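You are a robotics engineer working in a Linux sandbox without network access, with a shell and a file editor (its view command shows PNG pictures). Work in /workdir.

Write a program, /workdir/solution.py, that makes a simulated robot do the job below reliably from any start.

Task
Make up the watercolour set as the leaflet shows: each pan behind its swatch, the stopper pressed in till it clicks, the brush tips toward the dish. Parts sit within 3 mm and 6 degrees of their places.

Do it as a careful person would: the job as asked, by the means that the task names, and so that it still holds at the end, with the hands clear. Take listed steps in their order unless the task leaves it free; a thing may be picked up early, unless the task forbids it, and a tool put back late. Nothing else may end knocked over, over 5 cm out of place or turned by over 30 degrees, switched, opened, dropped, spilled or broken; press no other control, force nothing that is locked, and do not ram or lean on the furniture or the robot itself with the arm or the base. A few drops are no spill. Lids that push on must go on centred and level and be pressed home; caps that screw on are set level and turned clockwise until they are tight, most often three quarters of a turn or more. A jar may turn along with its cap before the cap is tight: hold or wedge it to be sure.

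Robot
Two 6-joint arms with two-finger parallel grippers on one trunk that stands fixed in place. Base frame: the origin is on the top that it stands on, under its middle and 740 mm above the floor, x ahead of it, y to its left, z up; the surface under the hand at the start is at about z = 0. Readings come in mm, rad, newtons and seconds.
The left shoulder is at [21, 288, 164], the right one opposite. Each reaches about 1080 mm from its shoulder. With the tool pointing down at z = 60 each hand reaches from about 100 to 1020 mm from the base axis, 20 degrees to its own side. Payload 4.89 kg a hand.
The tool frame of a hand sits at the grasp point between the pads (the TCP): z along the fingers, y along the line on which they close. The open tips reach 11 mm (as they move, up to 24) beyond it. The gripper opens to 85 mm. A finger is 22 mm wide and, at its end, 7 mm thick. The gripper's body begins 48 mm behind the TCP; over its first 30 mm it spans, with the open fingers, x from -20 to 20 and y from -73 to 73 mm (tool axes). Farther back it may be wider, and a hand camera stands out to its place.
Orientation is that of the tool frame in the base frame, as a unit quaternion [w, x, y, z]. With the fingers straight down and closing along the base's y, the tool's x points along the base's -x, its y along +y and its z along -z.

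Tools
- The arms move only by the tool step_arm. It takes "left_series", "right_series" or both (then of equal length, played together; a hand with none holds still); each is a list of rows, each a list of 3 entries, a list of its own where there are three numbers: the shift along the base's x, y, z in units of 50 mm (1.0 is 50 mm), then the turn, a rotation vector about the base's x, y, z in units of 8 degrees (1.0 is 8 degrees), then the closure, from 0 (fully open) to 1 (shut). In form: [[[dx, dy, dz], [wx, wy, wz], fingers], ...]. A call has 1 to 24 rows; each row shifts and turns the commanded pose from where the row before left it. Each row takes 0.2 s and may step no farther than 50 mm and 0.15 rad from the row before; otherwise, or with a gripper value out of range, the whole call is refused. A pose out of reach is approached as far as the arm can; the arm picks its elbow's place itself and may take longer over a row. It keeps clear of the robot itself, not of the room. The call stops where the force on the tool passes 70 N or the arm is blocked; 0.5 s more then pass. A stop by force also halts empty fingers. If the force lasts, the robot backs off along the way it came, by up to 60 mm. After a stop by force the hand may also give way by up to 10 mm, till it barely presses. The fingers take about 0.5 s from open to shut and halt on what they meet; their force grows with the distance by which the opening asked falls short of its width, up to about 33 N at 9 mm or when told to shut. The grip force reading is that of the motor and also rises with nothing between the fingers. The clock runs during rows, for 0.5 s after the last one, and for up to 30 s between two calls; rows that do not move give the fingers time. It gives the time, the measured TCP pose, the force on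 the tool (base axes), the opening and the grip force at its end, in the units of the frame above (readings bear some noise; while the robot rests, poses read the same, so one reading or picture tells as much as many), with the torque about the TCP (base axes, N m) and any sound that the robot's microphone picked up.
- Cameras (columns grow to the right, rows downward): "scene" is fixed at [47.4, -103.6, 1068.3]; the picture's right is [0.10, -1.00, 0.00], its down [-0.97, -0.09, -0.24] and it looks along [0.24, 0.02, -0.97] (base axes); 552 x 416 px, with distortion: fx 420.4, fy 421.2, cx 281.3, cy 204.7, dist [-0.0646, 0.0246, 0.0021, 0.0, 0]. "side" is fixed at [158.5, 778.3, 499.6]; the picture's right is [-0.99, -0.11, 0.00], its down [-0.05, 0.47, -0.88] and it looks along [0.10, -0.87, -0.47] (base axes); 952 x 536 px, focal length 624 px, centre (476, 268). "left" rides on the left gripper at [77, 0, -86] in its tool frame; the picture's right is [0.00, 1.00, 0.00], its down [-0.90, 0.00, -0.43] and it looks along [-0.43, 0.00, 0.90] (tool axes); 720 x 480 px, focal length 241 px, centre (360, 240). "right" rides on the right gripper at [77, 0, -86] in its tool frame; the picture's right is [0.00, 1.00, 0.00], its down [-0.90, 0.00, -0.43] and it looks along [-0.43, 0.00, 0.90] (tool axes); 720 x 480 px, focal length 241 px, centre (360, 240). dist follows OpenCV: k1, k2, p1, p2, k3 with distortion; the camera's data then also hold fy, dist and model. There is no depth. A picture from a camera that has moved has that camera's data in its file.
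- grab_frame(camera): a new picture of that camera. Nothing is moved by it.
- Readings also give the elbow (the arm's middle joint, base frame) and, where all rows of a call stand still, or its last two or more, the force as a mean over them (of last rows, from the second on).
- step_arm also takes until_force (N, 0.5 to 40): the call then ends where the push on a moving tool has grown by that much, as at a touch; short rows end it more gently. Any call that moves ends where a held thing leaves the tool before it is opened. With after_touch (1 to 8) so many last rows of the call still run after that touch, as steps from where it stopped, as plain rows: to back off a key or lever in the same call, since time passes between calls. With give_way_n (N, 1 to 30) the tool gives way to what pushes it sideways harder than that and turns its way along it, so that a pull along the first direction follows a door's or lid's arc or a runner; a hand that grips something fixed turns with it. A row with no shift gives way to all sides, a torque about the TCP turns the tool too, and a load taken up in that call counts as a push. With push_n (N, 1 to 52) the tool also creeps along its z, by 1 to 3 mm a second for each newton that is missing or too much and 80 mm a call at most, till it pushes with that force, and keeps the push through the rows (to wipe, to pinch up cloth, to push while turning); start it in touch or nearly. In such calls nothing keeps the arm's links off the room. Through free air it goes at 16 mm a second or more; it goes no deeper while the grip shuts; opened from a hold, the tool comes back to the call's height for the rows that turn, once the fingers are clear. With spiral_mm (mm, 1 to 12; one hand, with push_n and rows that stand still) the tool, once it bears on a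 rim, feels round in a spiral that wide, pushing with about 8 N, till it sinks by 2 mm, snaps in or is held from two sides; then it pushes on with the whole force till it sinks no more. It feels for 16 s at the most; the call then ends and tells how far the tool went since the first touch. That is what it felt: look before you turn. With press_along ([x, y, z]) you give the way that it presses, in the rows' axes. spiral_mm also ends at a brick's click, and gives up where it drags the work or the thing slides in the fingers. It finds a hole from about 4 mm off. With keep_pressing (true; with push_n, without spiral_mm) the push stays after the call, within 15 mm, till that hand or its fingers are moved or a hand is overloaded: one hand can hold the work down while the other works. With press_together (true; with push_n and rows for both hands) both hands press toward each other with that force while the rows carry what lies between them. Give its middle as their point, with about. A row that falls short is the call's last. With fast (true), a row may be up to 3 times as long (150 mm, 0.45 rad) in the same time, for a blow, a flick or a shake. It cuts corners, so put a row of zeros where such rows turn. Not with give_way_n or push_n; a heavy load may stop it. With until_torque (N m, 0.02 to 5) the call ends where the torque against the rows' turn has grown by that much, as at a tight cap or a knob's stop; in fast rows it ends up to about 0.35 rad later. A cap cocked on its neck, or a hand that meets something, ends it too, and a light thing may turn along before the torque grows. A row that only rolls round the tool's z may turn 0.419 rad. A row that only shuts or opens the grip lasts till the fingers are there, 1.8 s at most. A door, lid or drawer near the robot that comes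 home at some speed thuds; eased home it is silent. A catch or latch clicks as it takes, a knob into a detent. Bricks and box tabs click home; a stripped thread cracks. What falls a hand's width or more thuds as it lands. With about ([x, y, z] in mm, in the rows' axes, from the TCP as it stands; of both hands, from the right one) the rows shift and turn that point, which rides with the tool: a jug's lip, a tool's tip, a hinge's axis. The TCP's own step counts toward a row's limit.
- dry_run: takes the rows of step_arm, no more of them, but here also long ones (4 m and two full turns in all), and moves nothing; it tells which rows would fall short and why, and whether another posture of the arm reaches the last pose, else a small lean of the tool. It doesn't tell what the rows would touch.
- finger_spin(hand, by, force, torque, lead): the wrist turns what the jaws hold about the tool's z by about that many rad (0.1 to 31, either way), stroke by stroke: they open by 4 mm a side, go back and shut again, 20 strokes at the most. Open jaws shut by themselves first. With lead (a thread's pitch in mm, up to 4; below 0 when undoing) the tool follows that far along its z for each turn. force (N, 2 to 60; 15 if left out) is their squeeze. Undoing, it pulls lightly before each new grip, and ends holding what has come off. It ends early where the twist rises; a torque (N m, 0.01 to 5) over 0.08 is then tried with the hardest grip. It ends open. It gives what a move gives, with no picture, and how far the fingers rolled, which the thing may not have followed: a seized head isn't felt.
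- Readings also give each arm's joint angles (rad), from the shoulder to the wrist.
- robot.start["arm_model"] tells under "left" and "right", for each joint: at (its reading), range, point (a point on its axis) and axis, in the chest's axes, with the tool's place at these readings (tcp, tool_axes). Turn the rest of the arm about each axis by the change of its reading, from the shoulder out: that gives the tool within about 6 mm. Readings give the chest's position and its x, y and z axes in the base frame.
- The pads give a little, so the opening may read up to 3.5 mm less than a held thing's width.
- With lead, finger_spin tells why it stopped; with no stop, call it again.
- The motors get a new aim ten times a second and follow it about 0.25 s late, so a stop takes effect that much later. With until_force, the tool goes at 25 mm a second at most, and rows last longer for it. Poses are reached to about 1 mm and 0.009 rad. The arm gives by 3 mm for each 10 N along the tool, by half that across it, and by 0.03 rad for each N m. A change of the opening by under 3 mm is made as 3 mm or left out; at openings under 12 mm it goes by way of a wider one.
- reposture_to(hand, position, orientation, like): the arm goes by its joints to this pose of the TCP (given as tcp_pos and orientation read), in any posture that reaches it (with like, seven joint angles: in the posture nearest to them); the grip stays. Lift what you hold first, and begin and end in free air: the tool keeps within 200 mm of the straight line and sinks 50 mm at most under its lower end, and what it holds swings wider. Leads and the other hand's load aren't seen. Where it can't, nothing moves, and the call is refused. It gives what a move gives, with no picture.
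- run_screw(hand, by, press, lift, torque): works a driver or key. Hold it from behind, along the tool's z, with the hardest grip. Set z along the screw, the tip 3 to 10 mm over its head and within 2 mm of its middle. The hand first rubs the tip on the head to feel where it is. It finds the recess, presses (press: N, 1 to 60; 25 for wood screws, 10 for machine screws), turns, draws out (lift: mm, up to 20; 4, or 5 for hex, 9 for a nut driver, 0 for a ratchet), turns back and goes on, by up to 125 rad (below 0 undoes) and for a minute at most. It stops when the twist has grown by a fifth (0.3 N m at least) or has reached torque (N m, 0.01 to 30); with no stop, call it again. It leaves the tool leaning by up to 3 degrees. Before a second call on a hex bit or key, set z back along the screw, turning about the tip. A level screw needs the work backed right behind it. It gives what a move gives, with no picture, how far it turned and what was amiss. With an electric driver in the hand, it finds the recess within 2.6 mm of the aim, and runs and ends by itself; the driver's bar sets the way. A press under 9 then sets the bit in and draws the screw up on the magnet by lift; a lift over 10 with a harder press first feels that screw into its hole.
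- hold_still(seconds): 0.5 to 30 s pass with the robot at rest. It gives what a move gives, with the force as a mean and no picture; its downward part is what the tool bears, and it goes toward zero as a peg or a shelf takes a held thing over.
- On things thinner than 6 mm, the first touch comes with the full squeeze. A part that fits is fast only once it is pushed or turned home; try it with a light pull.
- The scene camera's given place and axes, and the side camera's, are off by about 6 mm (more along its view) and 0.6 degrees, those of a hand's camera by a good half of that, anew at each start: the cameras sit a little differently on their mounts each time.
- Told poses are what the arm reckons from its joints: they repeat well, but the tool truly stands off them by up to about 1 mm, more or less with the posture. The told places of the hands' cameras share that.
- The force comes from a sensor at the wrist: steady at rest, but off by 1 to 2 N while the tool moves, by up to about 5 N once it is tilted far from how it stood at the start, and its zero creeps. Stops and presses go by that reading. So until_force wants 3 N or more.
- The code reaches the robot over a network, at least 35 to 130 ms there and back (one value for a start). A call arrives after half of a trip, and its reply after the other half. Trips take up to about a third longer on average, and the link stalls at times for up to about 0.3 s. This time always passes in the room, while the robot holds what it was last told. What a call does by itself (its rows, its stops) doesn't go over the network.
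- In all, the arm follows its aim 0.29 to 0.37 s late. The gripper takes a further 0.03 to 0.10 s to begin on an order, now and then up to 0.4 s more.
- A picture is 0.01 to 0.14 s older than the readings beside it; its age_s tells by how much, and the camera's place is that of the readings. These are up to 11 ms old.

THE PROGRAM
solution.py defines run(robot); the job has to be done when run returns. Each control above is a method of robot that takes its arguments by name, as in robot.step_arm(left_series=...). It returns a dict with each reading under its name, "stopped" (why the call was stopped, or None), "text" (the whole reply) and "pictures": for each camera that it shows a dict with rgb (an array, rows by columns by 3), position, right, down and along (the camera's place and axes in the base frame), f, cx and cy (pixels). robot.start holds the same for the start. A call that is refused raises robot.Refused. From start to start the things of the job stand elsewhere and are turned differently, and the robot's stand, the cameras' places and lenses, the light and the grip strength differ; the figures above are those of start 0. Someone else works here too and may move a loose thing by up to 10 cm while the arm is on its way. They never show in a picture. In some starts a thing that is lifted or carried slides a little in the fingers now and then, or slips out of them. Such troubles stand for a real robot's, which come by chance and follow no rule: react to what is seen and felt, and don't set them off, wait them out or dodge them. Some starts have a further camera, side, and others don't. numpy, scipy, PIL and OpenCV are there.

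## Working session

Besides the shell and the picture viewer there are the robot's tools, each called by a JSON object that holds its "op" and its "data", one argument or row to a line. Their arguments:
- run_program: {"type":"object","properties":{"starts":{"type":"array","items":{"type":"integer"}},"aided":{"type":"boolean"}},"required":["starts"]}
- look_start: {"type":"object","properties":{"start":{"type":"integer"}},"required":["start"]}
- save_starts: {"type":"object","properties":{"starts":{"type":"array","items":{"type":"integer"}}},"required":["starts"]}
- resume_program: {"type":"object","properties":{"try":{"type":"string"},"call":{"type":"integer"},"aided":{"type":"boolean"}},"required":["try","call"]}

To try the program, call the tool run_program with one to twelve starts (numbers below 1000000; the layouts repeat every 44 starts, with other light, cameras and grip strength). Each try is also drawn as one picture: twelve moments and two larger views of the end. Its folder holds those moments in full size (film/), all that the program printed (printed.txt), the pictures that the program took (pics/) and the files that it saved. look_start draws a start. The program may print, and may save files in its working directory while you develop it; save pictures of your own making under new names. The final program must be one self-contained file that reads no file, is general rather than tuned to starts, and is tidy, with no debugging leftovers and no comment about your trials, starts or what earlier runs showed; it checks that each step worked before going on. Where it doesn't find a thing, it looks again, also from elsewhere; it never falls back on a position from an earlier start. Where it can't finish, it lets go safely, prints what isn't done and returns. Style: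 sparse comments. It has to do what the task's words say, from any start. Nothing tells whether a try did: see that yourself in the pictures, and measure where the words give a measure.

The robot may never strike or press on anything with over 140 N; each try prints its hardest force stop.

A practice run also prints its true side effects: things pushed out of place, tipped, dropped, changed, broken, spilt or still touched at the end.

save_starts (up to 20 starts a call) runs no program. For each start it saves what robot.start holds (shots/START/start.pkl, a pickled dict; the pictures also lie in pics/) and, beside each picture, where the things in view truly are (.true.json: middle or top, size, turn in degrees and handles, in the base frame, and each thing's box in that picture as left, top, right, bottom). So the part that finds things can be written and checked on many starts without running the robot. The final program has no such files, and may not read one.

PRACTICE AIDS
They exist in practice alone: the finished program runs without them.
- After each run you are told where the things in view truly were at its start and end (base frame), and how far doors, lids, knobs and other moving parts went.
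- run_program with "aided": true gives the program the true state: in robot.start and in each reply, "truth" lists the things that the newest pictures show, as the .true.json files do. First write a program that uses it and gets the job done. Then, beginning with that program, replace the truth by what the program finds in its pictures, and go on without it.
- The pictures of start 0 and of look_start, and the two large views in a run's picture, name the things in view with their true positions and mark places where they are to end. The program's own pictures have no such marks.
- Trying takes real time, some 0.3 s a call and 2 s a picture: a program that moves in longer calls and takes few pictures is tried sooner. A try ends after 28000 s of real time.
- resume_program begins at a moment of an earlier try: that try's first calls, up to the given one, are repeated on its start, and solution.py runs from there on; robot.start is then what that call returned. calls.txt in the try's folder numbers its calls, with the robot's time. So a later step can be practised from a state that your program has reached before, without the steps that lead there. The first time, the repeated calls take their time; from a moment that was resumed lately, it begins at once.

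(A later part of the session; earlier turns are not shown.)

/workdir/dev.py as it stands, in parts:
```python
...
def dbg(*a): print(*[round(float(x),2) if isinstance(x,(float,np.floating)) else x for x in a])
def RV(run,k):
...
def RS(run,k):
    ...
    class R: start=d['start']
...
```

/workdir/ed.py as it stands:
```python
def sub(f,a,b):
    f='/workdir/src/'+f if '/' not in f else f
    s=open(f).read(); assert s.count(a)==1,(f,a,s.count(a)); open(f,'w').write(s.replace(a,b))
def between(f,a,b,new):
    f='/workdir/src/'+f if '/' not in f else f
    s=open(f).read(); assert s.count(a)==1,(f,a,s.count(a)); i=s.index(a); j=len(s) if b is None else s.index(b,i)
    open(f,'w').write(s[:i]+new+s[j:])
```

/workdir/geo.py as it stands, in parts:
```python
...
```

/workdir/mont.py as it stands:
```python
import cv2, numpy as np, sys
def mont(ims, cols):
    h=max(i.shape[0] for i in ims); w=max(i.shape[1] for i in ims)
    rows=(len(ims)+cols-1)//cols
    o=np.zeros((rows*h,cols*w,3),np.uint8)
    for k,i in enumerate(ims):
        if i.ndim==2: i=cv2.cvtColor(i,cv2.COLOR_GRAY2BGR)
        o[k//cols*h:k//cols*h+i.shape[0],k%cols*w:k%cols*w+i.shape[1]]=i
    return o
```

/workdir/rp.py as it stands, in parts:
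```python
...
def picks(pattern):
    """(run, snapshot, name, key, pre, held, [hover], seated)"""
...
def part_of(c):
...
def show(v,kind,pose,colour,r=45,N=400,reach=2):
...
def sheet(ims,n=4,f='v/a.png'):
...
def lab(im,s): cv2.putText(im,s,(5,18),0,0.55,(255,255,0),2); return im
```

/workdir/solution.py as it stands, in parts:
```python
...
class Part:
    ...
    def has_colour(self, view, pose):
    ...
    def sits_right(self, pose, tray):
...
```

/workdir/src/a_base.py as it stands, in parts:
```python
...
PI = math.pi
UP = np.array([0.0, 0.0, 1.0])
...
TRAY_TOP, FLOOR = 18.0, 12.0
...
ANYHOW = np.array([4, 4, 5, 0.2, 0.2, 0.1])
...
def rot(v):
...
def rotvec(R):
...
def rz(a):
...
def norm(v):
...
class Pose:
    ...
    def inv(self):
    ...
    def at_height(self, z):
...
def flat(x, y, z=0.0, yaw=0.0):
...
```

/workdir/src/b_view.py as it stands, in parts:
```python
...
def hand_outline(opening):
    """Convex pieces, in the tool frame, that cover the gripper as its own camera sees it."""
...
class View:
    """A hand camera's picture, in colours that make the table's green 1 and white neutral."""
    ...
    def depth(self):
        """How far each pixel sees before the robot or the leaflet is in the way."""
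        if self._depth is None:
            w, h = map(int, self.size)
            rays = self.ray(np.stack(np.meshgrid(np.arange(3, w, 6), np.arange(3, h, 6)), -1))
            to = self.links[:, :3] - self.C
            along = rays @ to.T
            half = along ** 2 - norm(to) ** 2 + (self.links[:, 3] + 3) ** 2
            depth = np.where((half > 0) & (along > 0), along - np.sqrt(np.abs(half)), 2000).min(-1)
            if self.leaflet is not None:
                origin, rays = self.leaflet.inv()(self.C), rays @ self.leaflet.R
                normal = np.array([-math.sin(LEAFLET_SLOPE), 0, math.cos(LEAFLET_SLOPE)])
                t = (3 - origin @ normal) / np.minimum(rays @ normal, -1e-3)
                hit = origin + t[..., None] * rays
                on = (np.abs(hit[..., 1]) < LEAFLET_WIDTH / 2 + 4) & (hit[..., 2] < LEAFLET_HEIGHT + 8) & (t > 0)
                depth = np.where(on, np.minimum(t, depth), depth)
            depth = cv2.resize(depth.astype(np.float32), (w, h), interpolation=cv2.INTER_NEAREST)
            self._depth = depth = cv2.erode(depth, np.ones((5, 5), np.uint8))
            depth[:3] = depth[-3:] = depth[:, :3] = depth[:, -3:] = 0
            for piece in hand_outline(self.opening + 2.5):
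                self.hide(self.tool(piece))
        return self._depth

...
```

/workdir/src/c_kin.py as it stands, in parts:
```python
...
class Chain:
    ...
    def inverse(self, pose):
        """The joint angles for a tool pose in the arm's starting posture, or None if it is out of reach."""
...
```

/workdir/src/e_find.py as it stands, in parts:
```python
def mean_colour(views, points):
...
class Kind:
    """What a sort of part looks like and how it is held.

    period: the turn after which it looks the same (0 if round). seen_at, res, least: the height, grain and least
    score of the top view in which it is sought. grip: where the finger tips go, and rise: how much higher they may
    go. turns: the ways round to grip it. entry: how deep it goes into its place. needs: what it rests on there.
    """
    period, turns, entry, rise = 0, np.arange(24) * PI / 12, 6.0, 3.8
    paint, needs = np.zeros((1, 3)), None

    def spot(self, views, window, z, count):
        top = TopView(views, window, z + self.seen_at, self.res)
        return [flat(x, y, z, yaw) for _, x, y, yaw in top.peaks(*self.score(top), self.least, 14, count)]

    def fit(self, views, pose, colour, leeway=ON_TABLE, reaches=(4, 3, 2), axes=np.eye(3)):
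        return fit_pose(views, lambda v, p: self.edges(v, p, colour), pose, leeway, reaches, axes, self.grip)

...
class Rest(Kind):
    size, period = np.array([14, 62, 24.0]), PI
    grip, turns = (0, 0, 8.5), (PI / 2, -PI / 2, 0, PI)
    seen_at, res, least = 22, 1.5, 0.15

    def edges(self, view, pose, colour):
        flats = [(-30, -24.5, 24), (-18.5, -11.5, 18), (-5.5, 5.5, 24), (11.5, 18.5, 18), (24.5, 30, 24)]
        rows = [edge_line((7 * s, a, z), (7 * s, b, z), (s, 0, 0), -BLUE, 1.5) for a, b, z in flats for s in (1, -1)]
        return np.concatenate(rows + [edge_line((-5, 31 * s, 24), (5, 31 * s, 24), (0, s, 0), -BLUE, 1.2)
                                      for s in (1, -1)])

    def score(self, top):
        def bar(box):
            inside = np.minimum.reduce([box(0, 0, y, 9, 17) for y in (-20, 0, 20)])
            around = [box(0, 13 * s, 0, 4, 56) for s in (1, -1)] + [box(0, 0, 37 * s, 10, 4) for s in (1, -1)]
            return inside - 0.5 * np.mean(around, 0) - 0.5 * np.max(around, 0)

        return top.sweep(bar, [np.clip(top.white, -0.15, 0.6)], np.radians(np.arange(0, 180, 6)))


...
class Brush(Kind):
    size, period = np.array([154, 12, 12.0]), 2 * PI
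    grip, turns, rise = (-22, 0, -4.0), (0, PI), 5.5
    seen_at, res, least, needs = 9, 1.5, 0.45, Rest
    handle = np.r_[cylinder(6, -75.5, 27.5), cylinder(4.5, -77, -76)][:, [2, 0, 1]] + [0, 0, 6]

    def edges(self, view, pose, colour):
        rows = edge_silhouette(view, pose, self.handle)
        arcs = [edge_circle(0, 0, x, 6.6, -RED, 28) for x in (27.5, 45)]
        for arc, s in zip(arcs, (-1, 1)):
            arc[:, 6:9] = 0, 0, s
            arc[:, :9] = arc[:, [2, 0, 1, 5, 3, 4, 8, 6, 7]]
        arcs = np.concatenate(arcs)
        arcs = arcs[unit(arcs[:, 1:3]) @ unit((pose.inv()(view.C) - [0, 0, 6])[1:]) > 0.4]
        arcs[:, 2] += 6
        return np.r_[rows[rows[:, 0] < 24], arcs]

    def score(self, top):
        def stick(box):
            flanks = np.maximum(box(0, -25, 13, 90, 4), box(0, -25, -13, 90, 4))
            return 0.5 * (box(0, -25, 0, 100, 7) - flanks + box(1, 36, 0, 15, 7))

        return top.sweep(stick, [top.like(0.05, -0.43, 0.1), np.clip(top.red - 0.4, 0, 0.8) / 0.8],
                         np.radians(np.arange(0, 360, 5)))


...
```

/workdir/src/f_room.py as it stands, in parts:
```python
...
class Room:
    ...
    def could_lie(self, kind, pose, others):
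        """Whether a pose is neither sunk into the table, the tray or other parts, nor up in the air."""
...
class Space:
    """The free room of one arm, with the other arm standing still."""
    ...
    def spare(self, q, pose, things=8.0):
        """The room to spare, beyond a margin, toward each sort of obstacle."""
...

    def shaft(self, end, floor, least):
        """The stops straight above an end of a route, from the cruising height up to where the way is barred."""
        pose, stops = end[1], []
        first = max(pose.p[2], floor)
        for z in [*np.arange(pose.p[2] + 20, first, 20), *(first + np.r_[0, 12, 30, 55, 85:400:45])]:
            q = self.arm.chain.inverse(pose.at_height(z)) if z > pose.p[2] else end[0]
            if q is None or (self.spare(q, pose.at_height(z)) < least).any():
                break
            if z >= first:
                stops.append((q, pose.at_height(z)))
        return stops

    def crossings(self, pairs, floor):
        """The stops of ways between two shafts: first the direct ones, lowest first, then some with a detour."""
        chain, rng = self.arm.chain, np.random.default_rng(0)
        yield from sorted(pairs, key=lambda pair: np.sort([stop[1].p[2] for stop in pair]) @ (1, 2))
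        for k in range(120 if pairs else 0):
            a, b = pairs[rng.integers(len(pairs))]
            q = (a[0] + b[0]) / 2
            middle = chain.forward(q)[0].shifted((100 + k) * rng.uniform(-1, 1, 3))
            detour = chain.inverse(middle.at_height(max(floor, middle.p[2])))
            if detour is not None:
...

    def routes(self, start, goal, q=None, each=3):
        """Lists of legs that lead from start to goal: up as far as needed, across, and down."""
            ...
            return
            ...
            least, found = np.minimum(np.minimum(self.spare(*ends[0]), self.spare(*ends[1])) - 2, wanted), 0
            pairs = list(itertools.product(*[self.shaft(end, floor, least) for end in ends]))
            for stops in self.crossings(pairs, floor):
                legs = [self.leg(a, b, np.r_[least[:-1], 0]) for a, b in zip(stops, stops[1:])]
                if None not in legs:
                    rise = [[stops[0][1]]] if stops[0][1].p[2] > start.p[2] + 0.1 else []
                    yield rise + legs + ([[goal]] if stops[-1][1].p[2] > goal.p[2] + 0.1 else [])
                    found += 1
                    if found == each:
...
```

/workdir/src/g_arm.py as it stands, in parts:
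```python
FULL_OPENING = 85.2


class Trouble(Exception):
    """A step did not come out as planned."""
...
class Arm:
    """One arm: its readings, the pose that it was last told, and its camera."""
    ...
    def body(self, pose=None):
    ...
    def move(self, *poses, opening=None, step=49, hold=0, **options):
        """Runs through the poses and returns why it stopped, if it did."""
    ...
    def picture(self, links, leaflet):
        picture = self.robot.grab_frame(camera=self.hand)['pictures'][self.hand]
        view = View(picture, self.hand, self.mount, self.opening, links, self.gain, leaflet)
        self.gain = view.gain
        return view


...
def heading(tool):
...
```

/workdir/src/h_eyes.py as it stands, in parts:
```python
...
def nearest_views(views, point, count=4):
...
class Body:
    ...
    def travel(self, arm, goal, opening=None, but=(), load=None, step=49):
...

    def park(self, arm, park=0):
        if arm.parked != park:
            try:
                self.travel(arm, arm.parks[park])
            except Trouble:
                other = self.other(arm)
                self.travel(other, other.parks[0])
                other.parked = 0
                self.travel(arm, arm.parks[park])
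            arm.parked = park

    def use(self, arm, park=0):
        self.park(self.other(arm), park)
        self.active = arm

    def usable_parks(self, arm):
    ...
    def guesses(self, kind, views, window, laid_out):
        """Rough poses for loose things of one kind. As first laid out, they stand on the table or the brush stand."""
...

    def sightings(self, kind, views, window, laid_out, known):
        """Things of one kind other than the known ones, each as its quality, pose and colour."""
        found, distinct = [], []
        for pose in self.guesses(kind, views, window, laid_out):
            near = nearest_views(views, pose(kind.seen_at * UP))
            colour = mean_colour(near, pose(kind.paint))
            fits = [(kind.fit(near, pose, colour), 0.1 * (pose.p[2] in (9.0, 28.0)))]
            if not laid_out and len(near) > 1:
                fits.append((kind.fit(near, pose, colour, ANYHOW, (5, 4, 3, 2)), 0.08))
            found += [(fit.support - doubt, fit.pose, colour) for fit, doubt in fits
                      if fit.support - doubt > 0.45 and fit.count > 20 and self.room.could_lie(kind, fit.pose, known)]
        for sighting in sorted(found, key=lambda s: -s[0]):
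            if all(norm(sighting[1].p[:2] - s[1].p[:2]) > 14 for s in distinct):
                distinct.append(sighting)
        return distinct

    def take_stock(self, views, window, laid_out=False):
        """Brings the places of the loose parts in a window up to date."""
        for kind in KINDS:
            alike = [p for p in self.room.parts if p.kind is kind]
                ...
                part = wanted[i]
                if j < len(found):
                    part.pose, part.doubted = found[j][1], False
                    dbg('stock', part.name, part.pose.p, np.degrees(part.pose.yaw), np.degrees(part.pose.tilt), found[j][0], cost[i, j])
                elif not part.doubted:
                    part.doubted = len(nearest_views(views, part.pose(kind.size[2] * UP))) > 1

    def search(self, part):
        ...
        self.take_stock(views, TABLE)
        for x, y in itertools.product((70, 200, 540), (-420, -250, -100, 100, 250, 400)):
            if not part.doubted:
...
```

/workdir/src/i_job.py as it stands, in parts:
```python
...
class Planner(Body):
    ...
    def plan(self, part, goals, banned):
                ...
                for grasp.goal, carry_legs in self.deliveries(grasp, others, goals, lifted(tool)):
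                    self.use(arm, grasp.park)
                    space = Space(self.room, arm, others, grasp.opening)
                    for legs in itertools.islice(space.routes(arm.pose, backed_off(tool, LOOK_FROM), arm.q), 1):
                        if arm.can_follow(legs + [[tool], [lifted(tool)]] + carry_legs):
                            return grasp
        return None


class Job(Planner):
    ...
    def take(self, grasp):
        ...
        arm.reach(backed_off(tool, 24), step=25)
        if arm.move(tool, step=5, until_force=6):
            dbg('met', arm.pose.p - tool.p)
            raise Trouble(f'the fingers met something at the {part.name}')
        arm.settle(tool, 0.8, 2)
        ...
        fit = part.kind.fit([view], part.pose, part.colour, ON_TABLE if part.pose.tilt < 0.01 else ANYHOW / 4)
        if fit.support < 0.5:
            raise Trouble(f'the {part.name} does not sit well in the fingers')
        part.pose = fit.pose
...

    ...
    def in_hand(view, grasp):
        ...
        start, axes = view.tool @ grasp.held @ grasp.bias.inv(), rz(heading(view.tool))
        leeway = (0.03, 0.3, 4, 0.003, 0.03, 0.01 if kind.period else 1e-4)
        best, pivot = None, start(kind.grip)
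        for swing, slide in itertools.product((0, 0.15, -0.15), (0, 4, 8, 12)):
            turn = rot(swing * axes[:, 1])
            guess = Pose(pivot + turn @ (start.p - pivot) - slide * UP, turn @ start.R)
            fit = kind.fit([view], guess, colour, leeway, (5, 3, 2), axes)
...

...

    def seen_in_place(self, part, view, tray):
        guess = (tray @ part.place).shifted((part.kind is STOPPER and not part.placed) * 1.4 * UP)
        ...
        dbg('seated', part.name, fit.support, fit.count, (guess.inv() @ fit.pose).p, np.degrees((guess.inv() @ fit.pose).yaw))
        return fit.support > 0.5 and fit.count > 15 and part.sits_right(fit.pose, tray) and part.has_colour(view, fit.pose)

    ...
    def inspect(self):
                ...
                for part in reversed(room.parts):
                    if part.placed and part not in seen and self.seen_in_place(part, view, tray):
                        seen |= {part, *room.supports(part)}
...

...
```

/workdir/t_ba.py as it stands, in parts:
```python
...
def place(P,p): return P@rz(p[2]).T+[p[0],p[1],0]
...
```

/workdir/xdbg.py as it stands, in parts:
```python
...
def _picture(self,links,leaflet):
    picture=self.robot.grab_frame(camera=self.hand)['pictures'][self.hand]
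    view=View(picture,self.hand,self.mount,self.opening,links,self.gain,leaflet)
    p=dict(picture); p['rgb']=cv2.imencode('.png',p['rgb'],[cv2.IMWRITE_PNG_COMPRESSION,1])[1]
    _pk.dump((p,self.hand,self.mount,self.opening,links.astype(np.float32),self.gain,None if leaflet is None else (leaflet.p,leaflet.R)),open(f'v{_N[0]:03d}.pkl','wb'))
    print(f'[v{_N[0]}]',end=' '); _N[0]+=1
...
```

```bash
cd /workdir && cp -r src src_015 && python - <<'E'
from ed import *
sub('b_view.py','hand_outline(self.opening + 2.5)','hand_outline(self.opening)')
sub('g_arm.py',"""        view = View(picture, self.hand, self.mount, self.opening, links, self.gain, leaflet)
""","""        view = View(picture, self.hand, self.mount, self.opening + PAD_GIVE * (self.asked == 0), links, self.gain,
                    leaflet)
""")
sub('g_arm.py',"FULL_OPENING = 85.2\n","FULL_OPENING, PAD_GIVE = 85.2, 2.5\n")
sub('/workdir/xdbg.py',"view=View(picture,self.hand,self.mount,self.opening,links","op=self.opening+PAD_GIVE*(self.asked==0)\n    view=View(picture,self.hand,self.mount,op,links")
sub('/workdir/xdbg.py',"_pk.dump((p,self.hand,self.mount,self.opening,","_pk.dump((p,self.hand,self.mount,op,")
E
cat > u16.py <<'E'
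from rp import *
import sys
rows=[]
for c in picks('015_*'):
    if c['held'] is None or not c['hover']: continue
    J,part=part_of(c); kind=part.kind
    if kind is not PAN: continue
    vp=RV(c['run'],c['pre']); pose=kind.fit([vp],part.pose,part.colour,reaches=(6,3,2)).pose
    vh=RV(c['run'],c['held']); vh.opening+=2.5
    pose=kind.fit([vh],pose,part.colour).pose; held=vh.tool.inv()@pose
    out=[]
    for lw in (0.03,0.002):
        L_=(0.03,0.3,4,0.003,lw,0.01)
        b=kind.fit([vh],pose,part.colour,L_,(5,3,2),rz(heading(vh.tool))); bias=b.pose.inv()@pose
        v=RV(c['run'],c['hover'][0]); v.opening+=2.5
        ax=rz(heading(v.tool)); st=v.tool@held@bias.inv()
        f=kind.fit([v],st,part.colour,L_,(5,3,2),ax); P=f.pose@bias; Q=v.tool@held
        out+=[f.support,*((P.p-Q.p)@ax),np.degrees(rotvec(P.R@Q.R.T)@ax)[1]]
    rows.append((c['run'],c['hover'][0],c['key'],len(c['ends']),np.array(out)))
    if abs(out[4])>1.5 or abs(out[3])>0.7 or len(c['ends'])>1: print(rows[-1][:4],rows[-1][4])
A=np.array([r[4] for r in rows]); print(len(A)); print(np.median(np.abs(A),0)); print(A.std(0))
E
python u16.py
```

```text
('015_start10', 26, ('left', 180, 0), 1) [ 1.    0.31 -0.02  0.17 -2.35  0.9  -0.   -0.03  0.16  0.01]
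('015_start10', 34, ('right', 0, 0), 1) [ 1.    0.2   0.09  0.2  -1.76  1.   -0.    0.1  -0.05 -0.  ]
('015_start10', 42, ('left', 180, 0), 4) [ 1.   -0.05 -0.03 -0.12  0.38  1.   -0.   -0.03 -0.06 -0.03]
('015_start10', 49, ('left', 180, -12), 1) [ 1.    0.33 -0.03  0.41 -2.51  0.88 -0.   -0.03  0.27  0.  ]
('015_start12', 34, ('right', 0, 0), 2) [ 1.    0.14  0.01 -2.8  -1.21  1.   -0.    0.02 -3.06 -0.03]
('015_start16', 26, ('left', 180, 0), 3) [ 0.8   0.11 -0.02  0.28 -0.97  0.8   0.   -0.02  0.14 -0.01]
('015_start16', 60, ('left', 180, 0), 2) [ 1.    0.05 -0.    0.12 -0.4   1.   -0.   -0.02  0.09  0.04]
('015_start18', 64, ('left', 180, -12), 1) [ 1.    0.1   0.06 -1.57 -0.76  0.98 -0.    0.1  -1.78 -0.03]
('015_start18', 72, ('left', 180, -12), 3) [ 1.    0.38 -0.01  0.38 -2.73  0.92 -0.   -0.02  0.16  0.  ]
('015_start3', 18, ('left', 180, 0), 2) [ 1.   -0.09 -0.01 -0.14  0.74  1.   -0.   -0.01 -0.02  0.01]
('015_start3', 27, ('left', 180, 0), 1) [ 1.    0.35  0.02  0.13 -2.86  0.86 -0.    0.01  0.17  0.  ]
('015_start3', 35, ('right', 0, 0), 2) [ 1.    0.07  0.11  0.02 -0.6   1.   -0.    0.11 -0.13  0.01]
('015_start3', 48, ('left', 180, 0), 2) [ 1.   -0.15 -0.02 -0.16  1.16  1.   -0.   -0.02  0.02  0.01]
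('015_start6', 30, ('left', 180, 0), 1) [ 1.    0.06 -0.01 -1.52 -0.48  1.   -0.   -0.01 -1.62 -0.03]
('015_start6', 39, ('right', 0, 0), 2) [ 1.    0.   -0.   -2.26 -0.04  1.   -0.   -0.   -2.3  -0.02]
('015_start6', 44, ('left', 0, 0), 2) [ 1.    0.02 -0.03  0.02 -0.14  1.   -0.   -0.03 -0.   -0.01]
('015_start6', 53, ('left', 0, 22), 5) [ 0.96  0.66 -0.13  1.51 -5.56  0.98 -0.   -0.06  0.02 -0.01]
('015_start8', 22, ('left', 180, 0), 3) [ 1.    0.02 -0.    0.05 -0.14  1.   -0.    0.    0.03 -0.02]
('015_start8', 55, ('left', 0, 0), 4) [ 1.    0.03  0.01  0.05 -0.25  1.   -0.    0.01  0.   -0.03]
96
[1.   0.04 0.02 0.08 0.35 1.   0.   0.02 0.04 0.02]
[0.03 0.12 0.04 0.47 0.95 0.06 0.   0.04 0.46 0.02]
```

```bash
cd /workdir && sed -i 's/for lw in (0.03,0.002)/for lw in (0.03,0.012)/; s/ or len(c\[.ends.\])>1: print/: print/' u16.py && python u16.py
```

```text
('015_start10', 26, ('left', 180, 0), 1) [ 1.    0.31 -0.02  0.17 -2.35  0.78  0.17 -0.02  0.07 -1.32]
('015_start10', 34, ('right', 0, 0), 1) [ 1.    0.2   0.09  0.2  -1.76  1.    0.06  0.1   0.1  -0.53]
('015_start10', 49, ('left', 180, -12), 1) [ 1.    0.33 -0.03  0.41 -2.51  1.    0.14 -0.03  0.08 -1.15]
('015_start12', 34, ('right', 0, 0), 2) [ 1.    0.14  0.01 -2.8  -1.21  1.    0.07  0.01 -2.91 -0.62]
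('015_start18', 64, ('left', 180, -12), 1) [ 1.    0.1   0.06 -1.57 -0.76  1.    0.08  0.07 -1.6  -0.72]
('015_start18', 72, ('left', 180, -12), 3) [ 1.    0.38 -0.01  0.38 -2.73  0.9  -0.04 -0.02  0.21  0.32]
('015_start3', 27, ('left', 180, 0), 1) [ 1.    0.35  0.02  0.13 -2.86  0.82  0.02  0.02  0.08 -0.17]
('015_start6', 30, ('left', 180, 0), 1) [ 1.    0.06 -0.01 -1.52 -0.48  1.    0.04 -0.01 -1.55 -0.37]
('015_start6', 39, ('right', 0, 0), 2) [ 1.    0.   -0.   -2.26 -0.04  1.    0.03 -0.   -2.24 -0.24]
('015_start6', 53, ('left', 0, 22), 5) [ 0.96  0.66 -0.13  1.51 -5.56  1.   -0.   -0.08  0.01  0.01]
96
[1.   0.04 0.02 0.08 0.35 1.   0.03 0.02 0.07 0.31]
[0.03 0.12 0.04 0.47 0.95 0.05 0.05 0.04 0.45 0.41]
```

```bash
cd /workdir && cat > u17.py <<'E'
from rp import *
ims=[]
for c in picks('015_*'):
    if not c['hover'] or (c['run'],c['hover'][0]) not in [('015_start10',26),('015_start18',72),('015_start3',27),('015_start10',49)]: continue
    J,part=part_of(c); kind=part.kind
    vp=RV(c['run'],c['pre']); pose=kind.fit([vp],part.pose,part.colour,reaches=(6,3,2)).pose
    vh=RV(c['run'],c['held']); vh.opening+=2.5
    pose=kind.fit([vh],pose,part.colour).pose; held=vh.tool.inv()@pose
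    v=RV(c['run'],c['hover'][0]); v.opening+=2.5
    ims+=[lab(show(vh,kind,pose,part.colour,22),c['name']),show(v,kind,v.tool@held,part.colour,22)]
sheet(ims)
E
python u17.py
```

```text
(no output)
```

View /workdir/v/a.png

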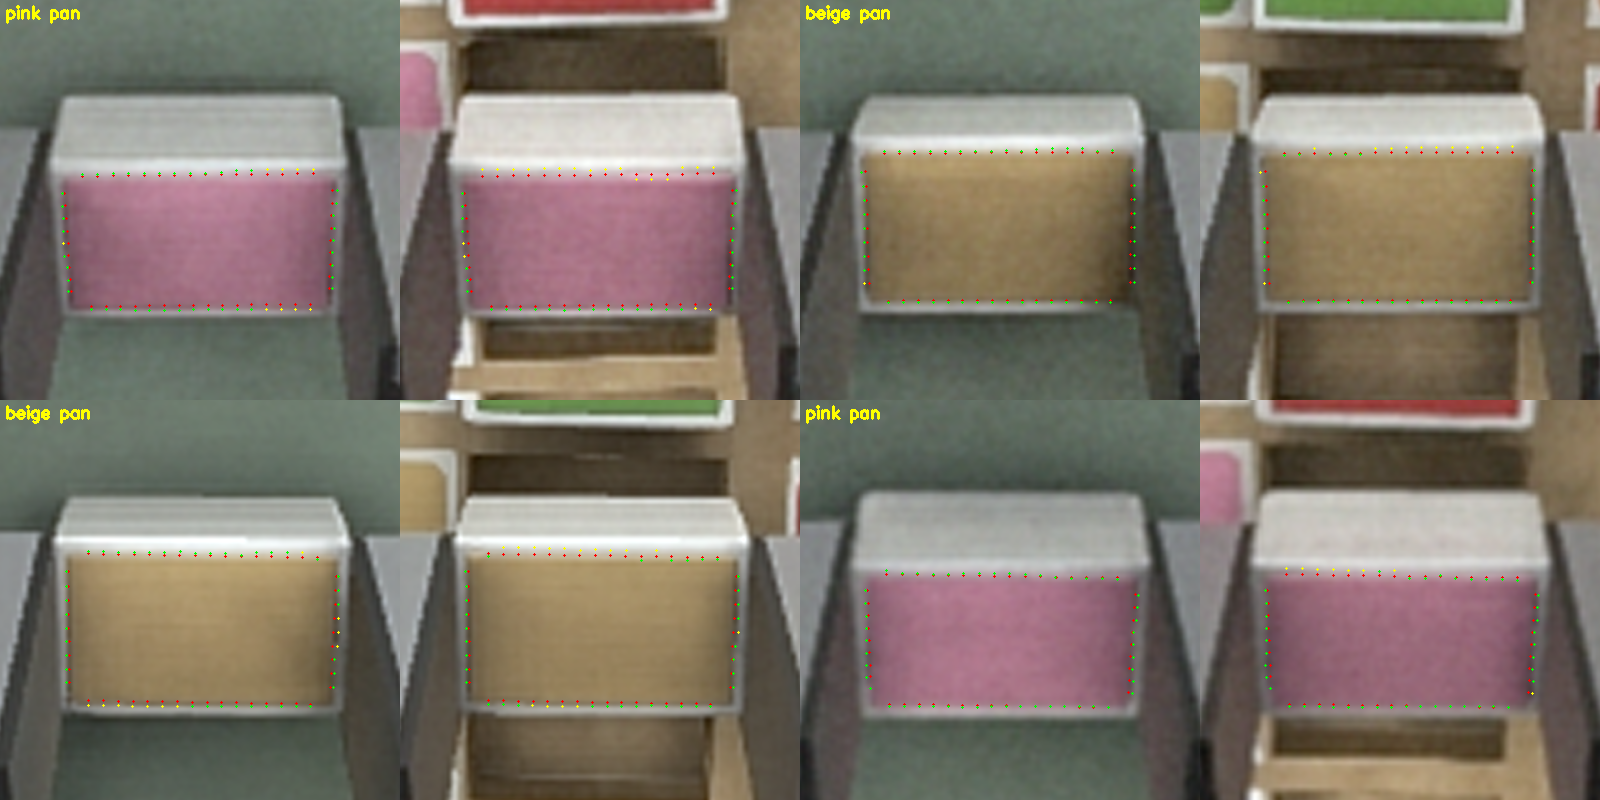

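```bash
cd /workdir && python - <<'E'
from ed import *
sub('i_job.py',"""        leeway = (0.03, 0.3, 4, 0.003, 0.03, 0.01 if kind.period else 1e-4)
        best, pivot = None, start(kind.grip)
        for swing, slide in itertools.product((0, 0.15, -0.15), (0, 4, 8, 12)):
            turn = rot(swing * axes[:, 1])
""","""        best, pivot = None, start(kind.grip)
        for sway, swing, slide in [(kind.sway, 0, 0), *itertools.product((0.03,), (0, 0.15, -0.15), (0, 4, 8, 12))]:
            turn, leeway = rot(swing * axes[:, 1]), (0.03, 0.3, 4, 0.003, sway, 0.01 if kind.period else 1e-4)
""")
sub('e_find.py',"""    go. turns: the ways round to grip it. entry: how deep it goes into its place. needs: what it rests on there.
    \"\"\"
    period, turns, entry, rise = 0, np.arange(24) * PI / 12, 6.0, 3.8
""","""    go. turns: the ways round to grip it. sway: how far it is likely to swing in the grip. entry: how deep it goes
    into its place. needs: what it rests on there.
    \"\"\"
    period, turns, entry, rise, sway = 0, np.arange(24) * PI / 12, 6.0, 3.8, 0.003
""")
sub('e_find.py',"grip, turns = (0, 0, 8.5), (PI / 2, -PI / 2, 0, PI)","grip, turns, sway = (0, 0, 8.5), (PI / 2, -PI / 2, 0, PI), 0.03")
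sub('e_find.py',"grip, turns, rise = (-22, 0, -4.0), (0, PI), 5.5","grip, turns, rise, sway = (-22, 0, -4.0), (0, PI), 5.5, 0.03")
# 5
sub('i_job.py',"""        if arm.move(tool, step=5, until_force=6):
            dbg('met', arm.pose.p - tool.p)
""","""        if arm.move(tool, step=5, until_force=6) and norm(arm.pose.p - tool.p) > 1.8:
            dbg('met', arm.pose.p - tool.p, arm.force)
""")
# 4
between('f_room.py',"    def shaft(self","        for k in range(120",'''    def shaft(self, end, floor, least):
        """The stops straight above and below an end of a route, from the cruising height up, as far as it is free."""
        pose, stops = end[1], []
        first = max(pose.p[2], floor)
        for heights in ([*np.arange(pose.p[2] + 20, first, 20), *(first + np.r_[0, 12, 30, 55, 85:400:45])],
                        np.arange(pose.p[2] - 45, floor, -45)):
            for z in heights:
                q = end[0] if z == pose.p[2] else self.arm.chain.inverse(pose.at_height(z))
                if q is None or (self.spare(q, pose.at_height(z)) < least).any():
                    break
                if z >= floor:
                    stops.append((abs(z - pose.p[2]), (q, pose.at_height(z))))
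        return stops

    def crossings(self, shafts, floor):
        """The stops of ways between two shafts: first the direct ones, shortest first, then some with a detour."""
        chain, rng = self.arm.chain, np.random.default_rng(0)
        pairs = sorted(itertools.product(*shafts), key=lambda pair: np.sort([stop[0] for stop in pair]) @ (1, 2))
        pairs = [(a, b) for (_, a), (_, b) in pairs]
        yield from pairs
''')
sub('f_room.py',"""            pairs = list(itertools.product(*[self.shaft(end, floor, least) for end in ends]))
            for stops in self.crossings(pairs, floor):
""","""            for stops in self.crossings([self.shaft(end, floor, least) for end in ends], floor):
""")
sub('f_room.py',"""                    rise = [[stops[0][1]]] if stops[0][1].p[2] > start.p[2] + 0.1 else []
                    yield rise + legs + ([[goal]] if stops[-1][1].p[2] > goal.p[2] + 0.1 else [])
""","""                    rise = [[stops[0][1]]] if norm(stops[0][1].p - start.p) > 0.1 else []
                    yield rise + legs + ([[goal]] if norm(stops[-1][1].p - goal.p) > 0.1 else [])
""")
between('h_eyes.py',"    def park(self","    def use(self",'''    def park(self, arm, park=0):
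        """Takes an arm to one of its waiting places; the other arm makes way where it has to."""
        other = self.other(arm)
        for way in (None, *range(len(other.parks))):
            with suppress(Trouble):
                if arm.parked != park:
                    if way is not None and other.parked != way:
                        self.travel(other, other.parks[way])
                        other.parked = way
                    self.travel(arm, arm.parks[park])
                    arm.parked = park
                return
        raise Trouble(f'the {arm.hand} arm cannot get out of the way')

''')
sub('i_job.py',"""                    self.use(arm, grasp.park)
                    space = Space""","""                    try:
                        self.use(arm, grasp.park)
                    except Trouble:
                        break
                    space = Space""")
# 2
sub('h_eyes.py',"itertools.product((70, 200, 540), (-420, -250, -100, 100, 250, 400))","itertools.product((370, 220, 520, 70), (-420, -250, -85, 85, 250, 420))")
E
tail -n 12 runs/015_start1/printed.txt | cut -c1-200 | head -12; grep -n "no free way" runs/015_start1/printed.txt | head -3; cat t9.py
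```

```text
seated beige pan 1.0 50 [-0.01  0.17  0.  ] -0.29
seated green pan 1.0 50 [0.07 0.41 0.  ] -0.12
seated teal pan 1.0 50 [ 0.14  0.1  -0.  ] -0.64
seated blue pan 1.0 50 [-0.18  0.17  0.  ] -0.25
seated purple pan 1.0 50 [ 0.38 -0.23 -0.  ] 0.05
seated red pan 0.97 39 [0.15 0.56 0.  ] -0.42
seated orange pan 1.0 50 [ 0.16 -0.23 -0.  ] -0.14
seated yellow pan 1.0 50 [ 0.52 -0.1  -0.  ] -0.01
Not done: pink pan.

                                                                                                                                                                                                        
end
56:[s4] pink pan: there is no free way for the right hand
62:[s5] pink pan: there is no free way for the right hand
68:[s6] pink pan: there is no free way for the right hand
exec(open('dev.py').read())
_d=dbg
for s in map(int,sys.argv[1:]):
    class R: start=geo.load(s)
    J=Job(R); Arm.can_follow=lambda s,l:True; J.use=lambda a,p=0:None; V=survey_views(s); J.look_round=lambda:V; dbg=lambda *a:None
    t=time.time(); J.survey(); print('START',s,round(time.time()-t,1),[p.name for p in J.room.parts if p.pose is None])
    for a in J.arms: a.pose=a.parks[0]; a.q=a.chain.inverse(a.pose); a.parked=0
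    out=[]
    for p in J.room.parts:
        if p.pose is None: continue
        t=time.time(); g=J.plan(p,[J.room.tray@p.place],set())
        if g is None: out.append(f'\n   !!{p.name} {p.pose.p[:2].round()} {np.degrees(p.pose.yaw):.0f} NONE ({time.time()-t:.1f}s)\n')
        else:
            out.append(f'{p.name.split()[0]}:{g.arm.hand[0]}'+(f' park{g.park}' if g.park else '')+(f' lean{np.degrees(g.lean):.0f}@{p.pose.p[:2].round()}' if g.lean else '')+(' X' if p.kind.period and abs(np.sin(g.turn))>.5 else '')+(' tight' if g.opening-p.kind.width(g.turn)<10 else '')+(f' ({time.time()-t:.1f}s)' if time.time()-t>1 else ''))
            J.active=g.arm; J.other(g.arm).parked=g.park; g.arm.parked=None
        p.placed=True; J.room.set_tray(J.room.tray)
    print(', '.join(out))
```

```bash
cd /workdir && cat > u18.py <<'E'
from dev import *
J=RS('015_start1',4); Arm.can_follow=lambda s,l:True
L_,R_=J.arms; print(L_.pose.p,L_.parked,R_.pose.p,R_.parked,J.active.hand)
for k in range(3):
    sp=Space(J.room,R_,L_.body(),R_.opening); t=time.time()
    legs=next(sp.routes(R_.pose,R_.parks[k],R_.q),None)
    print(k,time.time()-t,None if legs is None else [l[-1].p.round() for l in legs], sp.spare(R_.q,R_.pose))
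E
python u18.py; sed -n 48,58p runs/015_start1/printed.txt | cut -c1-200
```

```text
[429.7 296.8 430. ] 0 [282.  358.6 116.3] None right
0 0.859853982925415 [array([282., 359.,  71.]), array([403., -35., 168.]), array([ 430., -297.,  205.]), array([ 430., -297.,  430.])] [ 86.   188.25  96.07 122.86  44.2  471.09  82.19]
1 0.44225525856018066 [array([282., 359.,  71.]), array([197.,  63., 275.]), array([ 26., -37., 575.]), array([ 26., -37., 620.])] [ 86.   188.25  96.07 122.86  44.2  471.09  82.19]
2 0.0014488697052001953 None [ 86.   188.25  96.07 122.86  44.2  471.09  82.19]
[v24] pre pink pan 0.0 0 [0. 0. 0.]
pink pan: the pink pan is not where it was
[v25] [v26] stock pink pan [336.08 379.51  -0.  ] 99.77 0.0 1.0 0.2
stock blue pan [196.9  386.17  -0.  ] 78.62 0.0 1.0 -0.05
stock teal pan [262.17 279.19  -0.  ] 117.47 0.0 1.0 0.35
stock beige pan [177.22 279.85  -1.2 ] 79.5 1.7 0.92 0.16
stock brown pan [256.4  335.63  -0.  ] 91.86 0.0 1.0 0.23
stock black pan [222.32 230.51  -0.  ] 48.99 0.0 1.0 0.19
[s4] pink pan: there is no free way for the right hand
[v27] [v28] stock pink pan [336.16 379.45  -0.  ] 99.79 0.0 1.0 0.04
stock blue pan [196.62 386.07  -0.  ] 80.33 0.0 1.0 0.1
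```

```bash
cd /workdir && python - <<'E'
from ed import *
between('h_eyes.py',"    def sightings(self","        for sighting in sorted(found",'''    def sightings(self, kind, views, window, laid_out, known):
        """Things of one kind other than the known ones, each as its quality, pose and colour."""
        room, found, distinct = self.room, [], []
        levels = np.array([0.0, TRAY_TOP] + [p.place.p[2] for p in room.parts if p.kind is kind])
        for pose in self.guesses(kind, views, window, laid_out):
            near = nearest_views(views, pose(kind.seen_at * UP))
            colour, fits = mean_colour(near, pose(kind.paint)), []
            if not laid_out and len(near) > 1:
                fit = kind.fit(near, pose, colour, ANYHOW, (5, 4, 3, 2))
                level = levels[np.abs(levels - fit.pose.p[2]).argmin()]
                if fit.pose.tilt < 0.07 and abs(fit.pose.p[2] - level) < 2.5:
                    pose = flat(*fit.pose.p[:2], level, fit.pose.yaw)
                else:
                    fits.append((fit, 0.08))
            if pose.p[2] in levels:
                fits.append((kind.fit(near, pose, colour), 0))
            found += [(fit.support - doubt, fit.pose, colour) for fit, doubt in fits
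                      if fit.support - doubt > 0.45 and fit.count > 20 and room.could_lie(kind, fit.pose, known)]
''')
sub('h_eyes.py',"""                if j < len(found):
                    part.pose""","""                if j < len(found) and (part.doubted or found[j][0] > 0.7):
                    part.pose""")
sub('h_eyes.py',"                elif not part.doubted:\n","                elif j >= len(found) and not part.doubted:\n")
E
grep -H "brush" runs/015_start*/printed.txt | grep -E "seated|pre " | sed -E 's/runs\/015_//; s/\/printed.txt//' | awk '{print}' | cut -c1-90 | awk '{ if ($0 ~ / 0\.[0-6][0-9]? [0-9]+ \[/) print }'
```

```text
start16:seated front brush 0.69 85 [-0.6  -0.24 -0.  ] 0.09
```

```bash
cd /workdir && N=14 python st.py 015 | cut -c1-130 | grep -E "==|brush"; grep -H "brush" runs/015_start{3,10,12}/printed.txt | grep -E "seated|pre " | cut -c1-110
```

```text
== 015_start1 retries 0/18
== 015_start3 retries 4/19
    v93 front brush seated 0.56 [-1.  -0.4 -0. ] -0.57
== 015_start6 retries 4/19
== 015_start8 retries 2/19
== 015_start10 retries 1/20
    v95 front brush seated 0.38 [-0.3 -0.5 -0. ] 0.56
    v96 front brush seated 0.5 [-0.6  0.3 -0. ] 0.52
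== 015_start12 retries 2/19
    v83 back brush held 0.58
    v87 front brush held 0.57
== 015_start16 retries 2/19
== 015_start18 retries 2/19
runs/015_start3/printed.txt:[v84] pre back brush 0.82 102 [-0.79 -0.27 -0.  ]
runs/015_start3/printed.txt:seated back brush 0.82 102 [-0.18  0.1  -0.  ] -0.42
runs/015_start3/printed.txt:[v88] pre front brush 0.87 108 [-0.89 -0.01  0.  ]
runs/015_start3/printed.txt:seated front brush 0.79 98 [ 0.07  0.03 -0.  ] -0.37
runs/015_start3/printed.txt:seated front brush 0.8 70 [-0.09  0.51  0.  ] 0.11
runs/015_start3/printed.txt:seated back brush 0.76 82 [-0.16  0.07  0.  ] -0.14
runs/015_start10/printed.txt:[v86] pre back brush 0.85 105 [ 0.52 -0.28 -0.  ]
runs/015_start10/printed.txt:seated back brush 0.87 106 [ 0.15  0.17 -0.  ] -0.4
runs/015_start10/printed.txt:[v90] pre front brush 0.87 108 [ 0.06 -0.43 -0.  ]
runs/015_start10/printed.txt:seated front brush 0.85 106 [ 0.49  0.16 -0.  ] -0.16
runs/015_start10/printed.txt:seated front brush 0.76 77 [0.39 0.53 0.  ] 0.48
runs/015_start10/printed.txt:seated back brush 0.72 88 [ 0.06  0.02 -0.  ] -0.29
runs/015_start10/printed.txt:seated front brush 0.71 75 [0.47 0.33 0.  ] 0.42
runs/015_start10/printed.txt:seated back brush 0.79 98 [0.14 0.18 0.  ] 0.22
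runs/015_start12/printed.txt:[v82] pre back brush 0.87 108 [-1.23 -0.05  0.  ]
runs/015_start12/printed.txt:seated back brush 0.88 109 [0.47 0.32 0.  ] 0.13
runs/015_start12/printed.txt:[v86] pre front brush 0.94 116 [-1.52 -0.01 -0.  ]
runs/015_start12/printed.txt:seated front brush 0.88 109 [ 0.   -0.25 -0.  ] -0.21
runs/015_start12/printed.txt:seated front brush 0.73 61 [-0.3  -0.02 -0.  ] -0.78
runs/015_start12/printed.txt:seated back brush 0.81 82 [0.46 0.58 0.  ] 0.35
```

```bash
cd /workdir && grep -E "seated" runs/015_start10/printed.txt | tail -n 45 | awk '{ if ($0 ~ / 0\.[0-6][0-9]? [0-9]+ \[/) print }' | cut -c1-100; grep -E "seated" runs/015_start3/printed.txt | awk '{ if ($0 ~ / 0\.[0-6][0-9]? [0-9]+ \[/) print }'; cat > u19.py <<'E'
from rp import *
ims=[]
cs=picks('015_start10'); J,_=part_of(cs[-1])
for k in (94,95,96):
    v=RV('015_start10',k); part=J.room.parts[0]
    ims.append(lab(show(v,PAN,J.room.tray@part.place,part.colour,40),str(k)))
c=picks('015_start12')[-1]; J,part=part_of(c); v=RV(c['run'],c['held']); v.opening+=2.5
f=BRUSH.fit([v],part.pose,None); ims.append(lab(show(v,BRUSH,f.pose,None,90),str(round(f.support,2))))
sheet(ims)
E
python u19.py
```

```text
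seated yellow pan 0.38 19 [-0.34 -0.5  -0.  ] 0.56
seated yellow pan 0.5 25 [-0.59  0.29 -0.  ] 0.52
seated yellow pan 0.56 28 [-1.02 -0.36 -0.  ] -0.57
```

View /workdir/v/a.png

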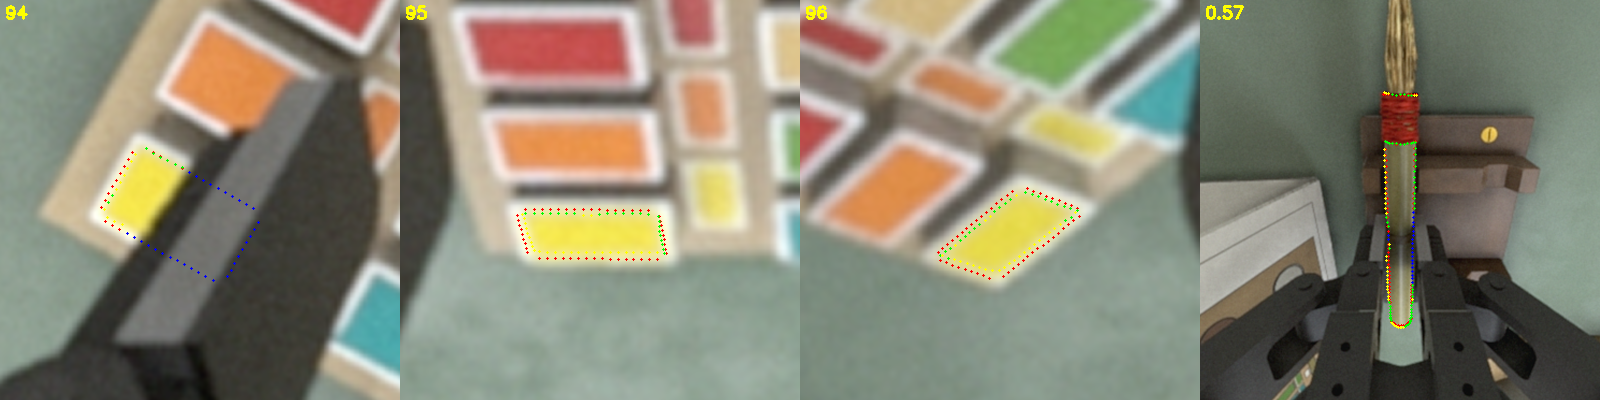

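```bash
cd /workdir && python - <<'E'
from ed import *
sub('i_job.py',"        if fit.support < 0.5:\n            raise Trouble(f'the {part.name} does not sit well","        if fit.support < 0.4:\n            raise Trouble(f'the {part.name} does not sit well")
sub('i_job.py',"def seen_in_place(self, part, view, tray):","def seen_in_place(self, part, view, tray, least=0.5):")
sub('i_job.py',"        return fit.support > 0.5 and fit.count > 15 and part.sits_right(fit.pose, tray) and part.has_colour(view, fit.pose)",
"        return (fit.support > least and fit.count > 15 and part.sits_right(fit.pose, tray)\n                and part.has_colour(view, fit.pose))")
sub('i_job.py',"self.seen_in_place(part, view, tray):","self.seen_in_place(part, view, tray, 0.35):")
sub('/workdir/st.py',"elif m:=re.match(r'seated .*? ([\\d.]+) \\d+ \\[(.*?)\\] (.*)',l):\n            if np.abs(A(m[2])).max()>1.5 or float(m[1])<0.6: out.append(f'{lastv} {name} seated","elif m:=re.match(r'seated .*? ([\\d.]+) \\d+ \\[(.*?)\\] (.*)',l):\n            if np.abs(A(m[2])).max()>1.5 or float(m[1])<0.5: out.append(f'{lastv} {l[:18]} seated")
E
python build.py xdbg.py && python -m pyflakes solution.py 2>/dev/null | head; timeout 500 python t9.py 0 5 19 | cut -c1-420; df -h . | tail -1; du -sh runs
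```

```text
START 0 8.5 []
yellow:l lean-12@[303. 109.], orange:l, red:l, pink:l lean-12@[309. 329.], purple:l, blue:l, teal:l, green:l, beige:l, brown:r, grey:r lean-12@[110.  35.], black:l, pot:l lean12@[ 250. -462.] (1.7s), dish:l, stopper:r, left:r X, right:r lean-12@[  99. -148.] X, back:r, front:r
START 5 7.9 []
yellow:l, orange:l, red:l, pink:l, purple:l lean-12@[249. 277.], blue:r park1 lean12@[124. 324.], teal:l, green:l, beige:r, brown:l, grey:l, black:r, pot:l, dish:l park1, stopper:r, left:r X, right:r X, back:r, front:r
START 19 7.7 []
yellow:l, orange:l lean-12@[158. 236.], red:l, pink:r park1, purple:l, blue:l lean12@[294. 389.], teal:l lean-12@[282. 315.], green:l, beige:r, brown:l, grey:l, black:l, pot:l, dish:l park1, stopper:r, left:r X, right:l park1 lean12@[  72. -303.], back:r, front:r
/dev/vda        252G  5.3G   76G   7% /
3.6G	runs
```

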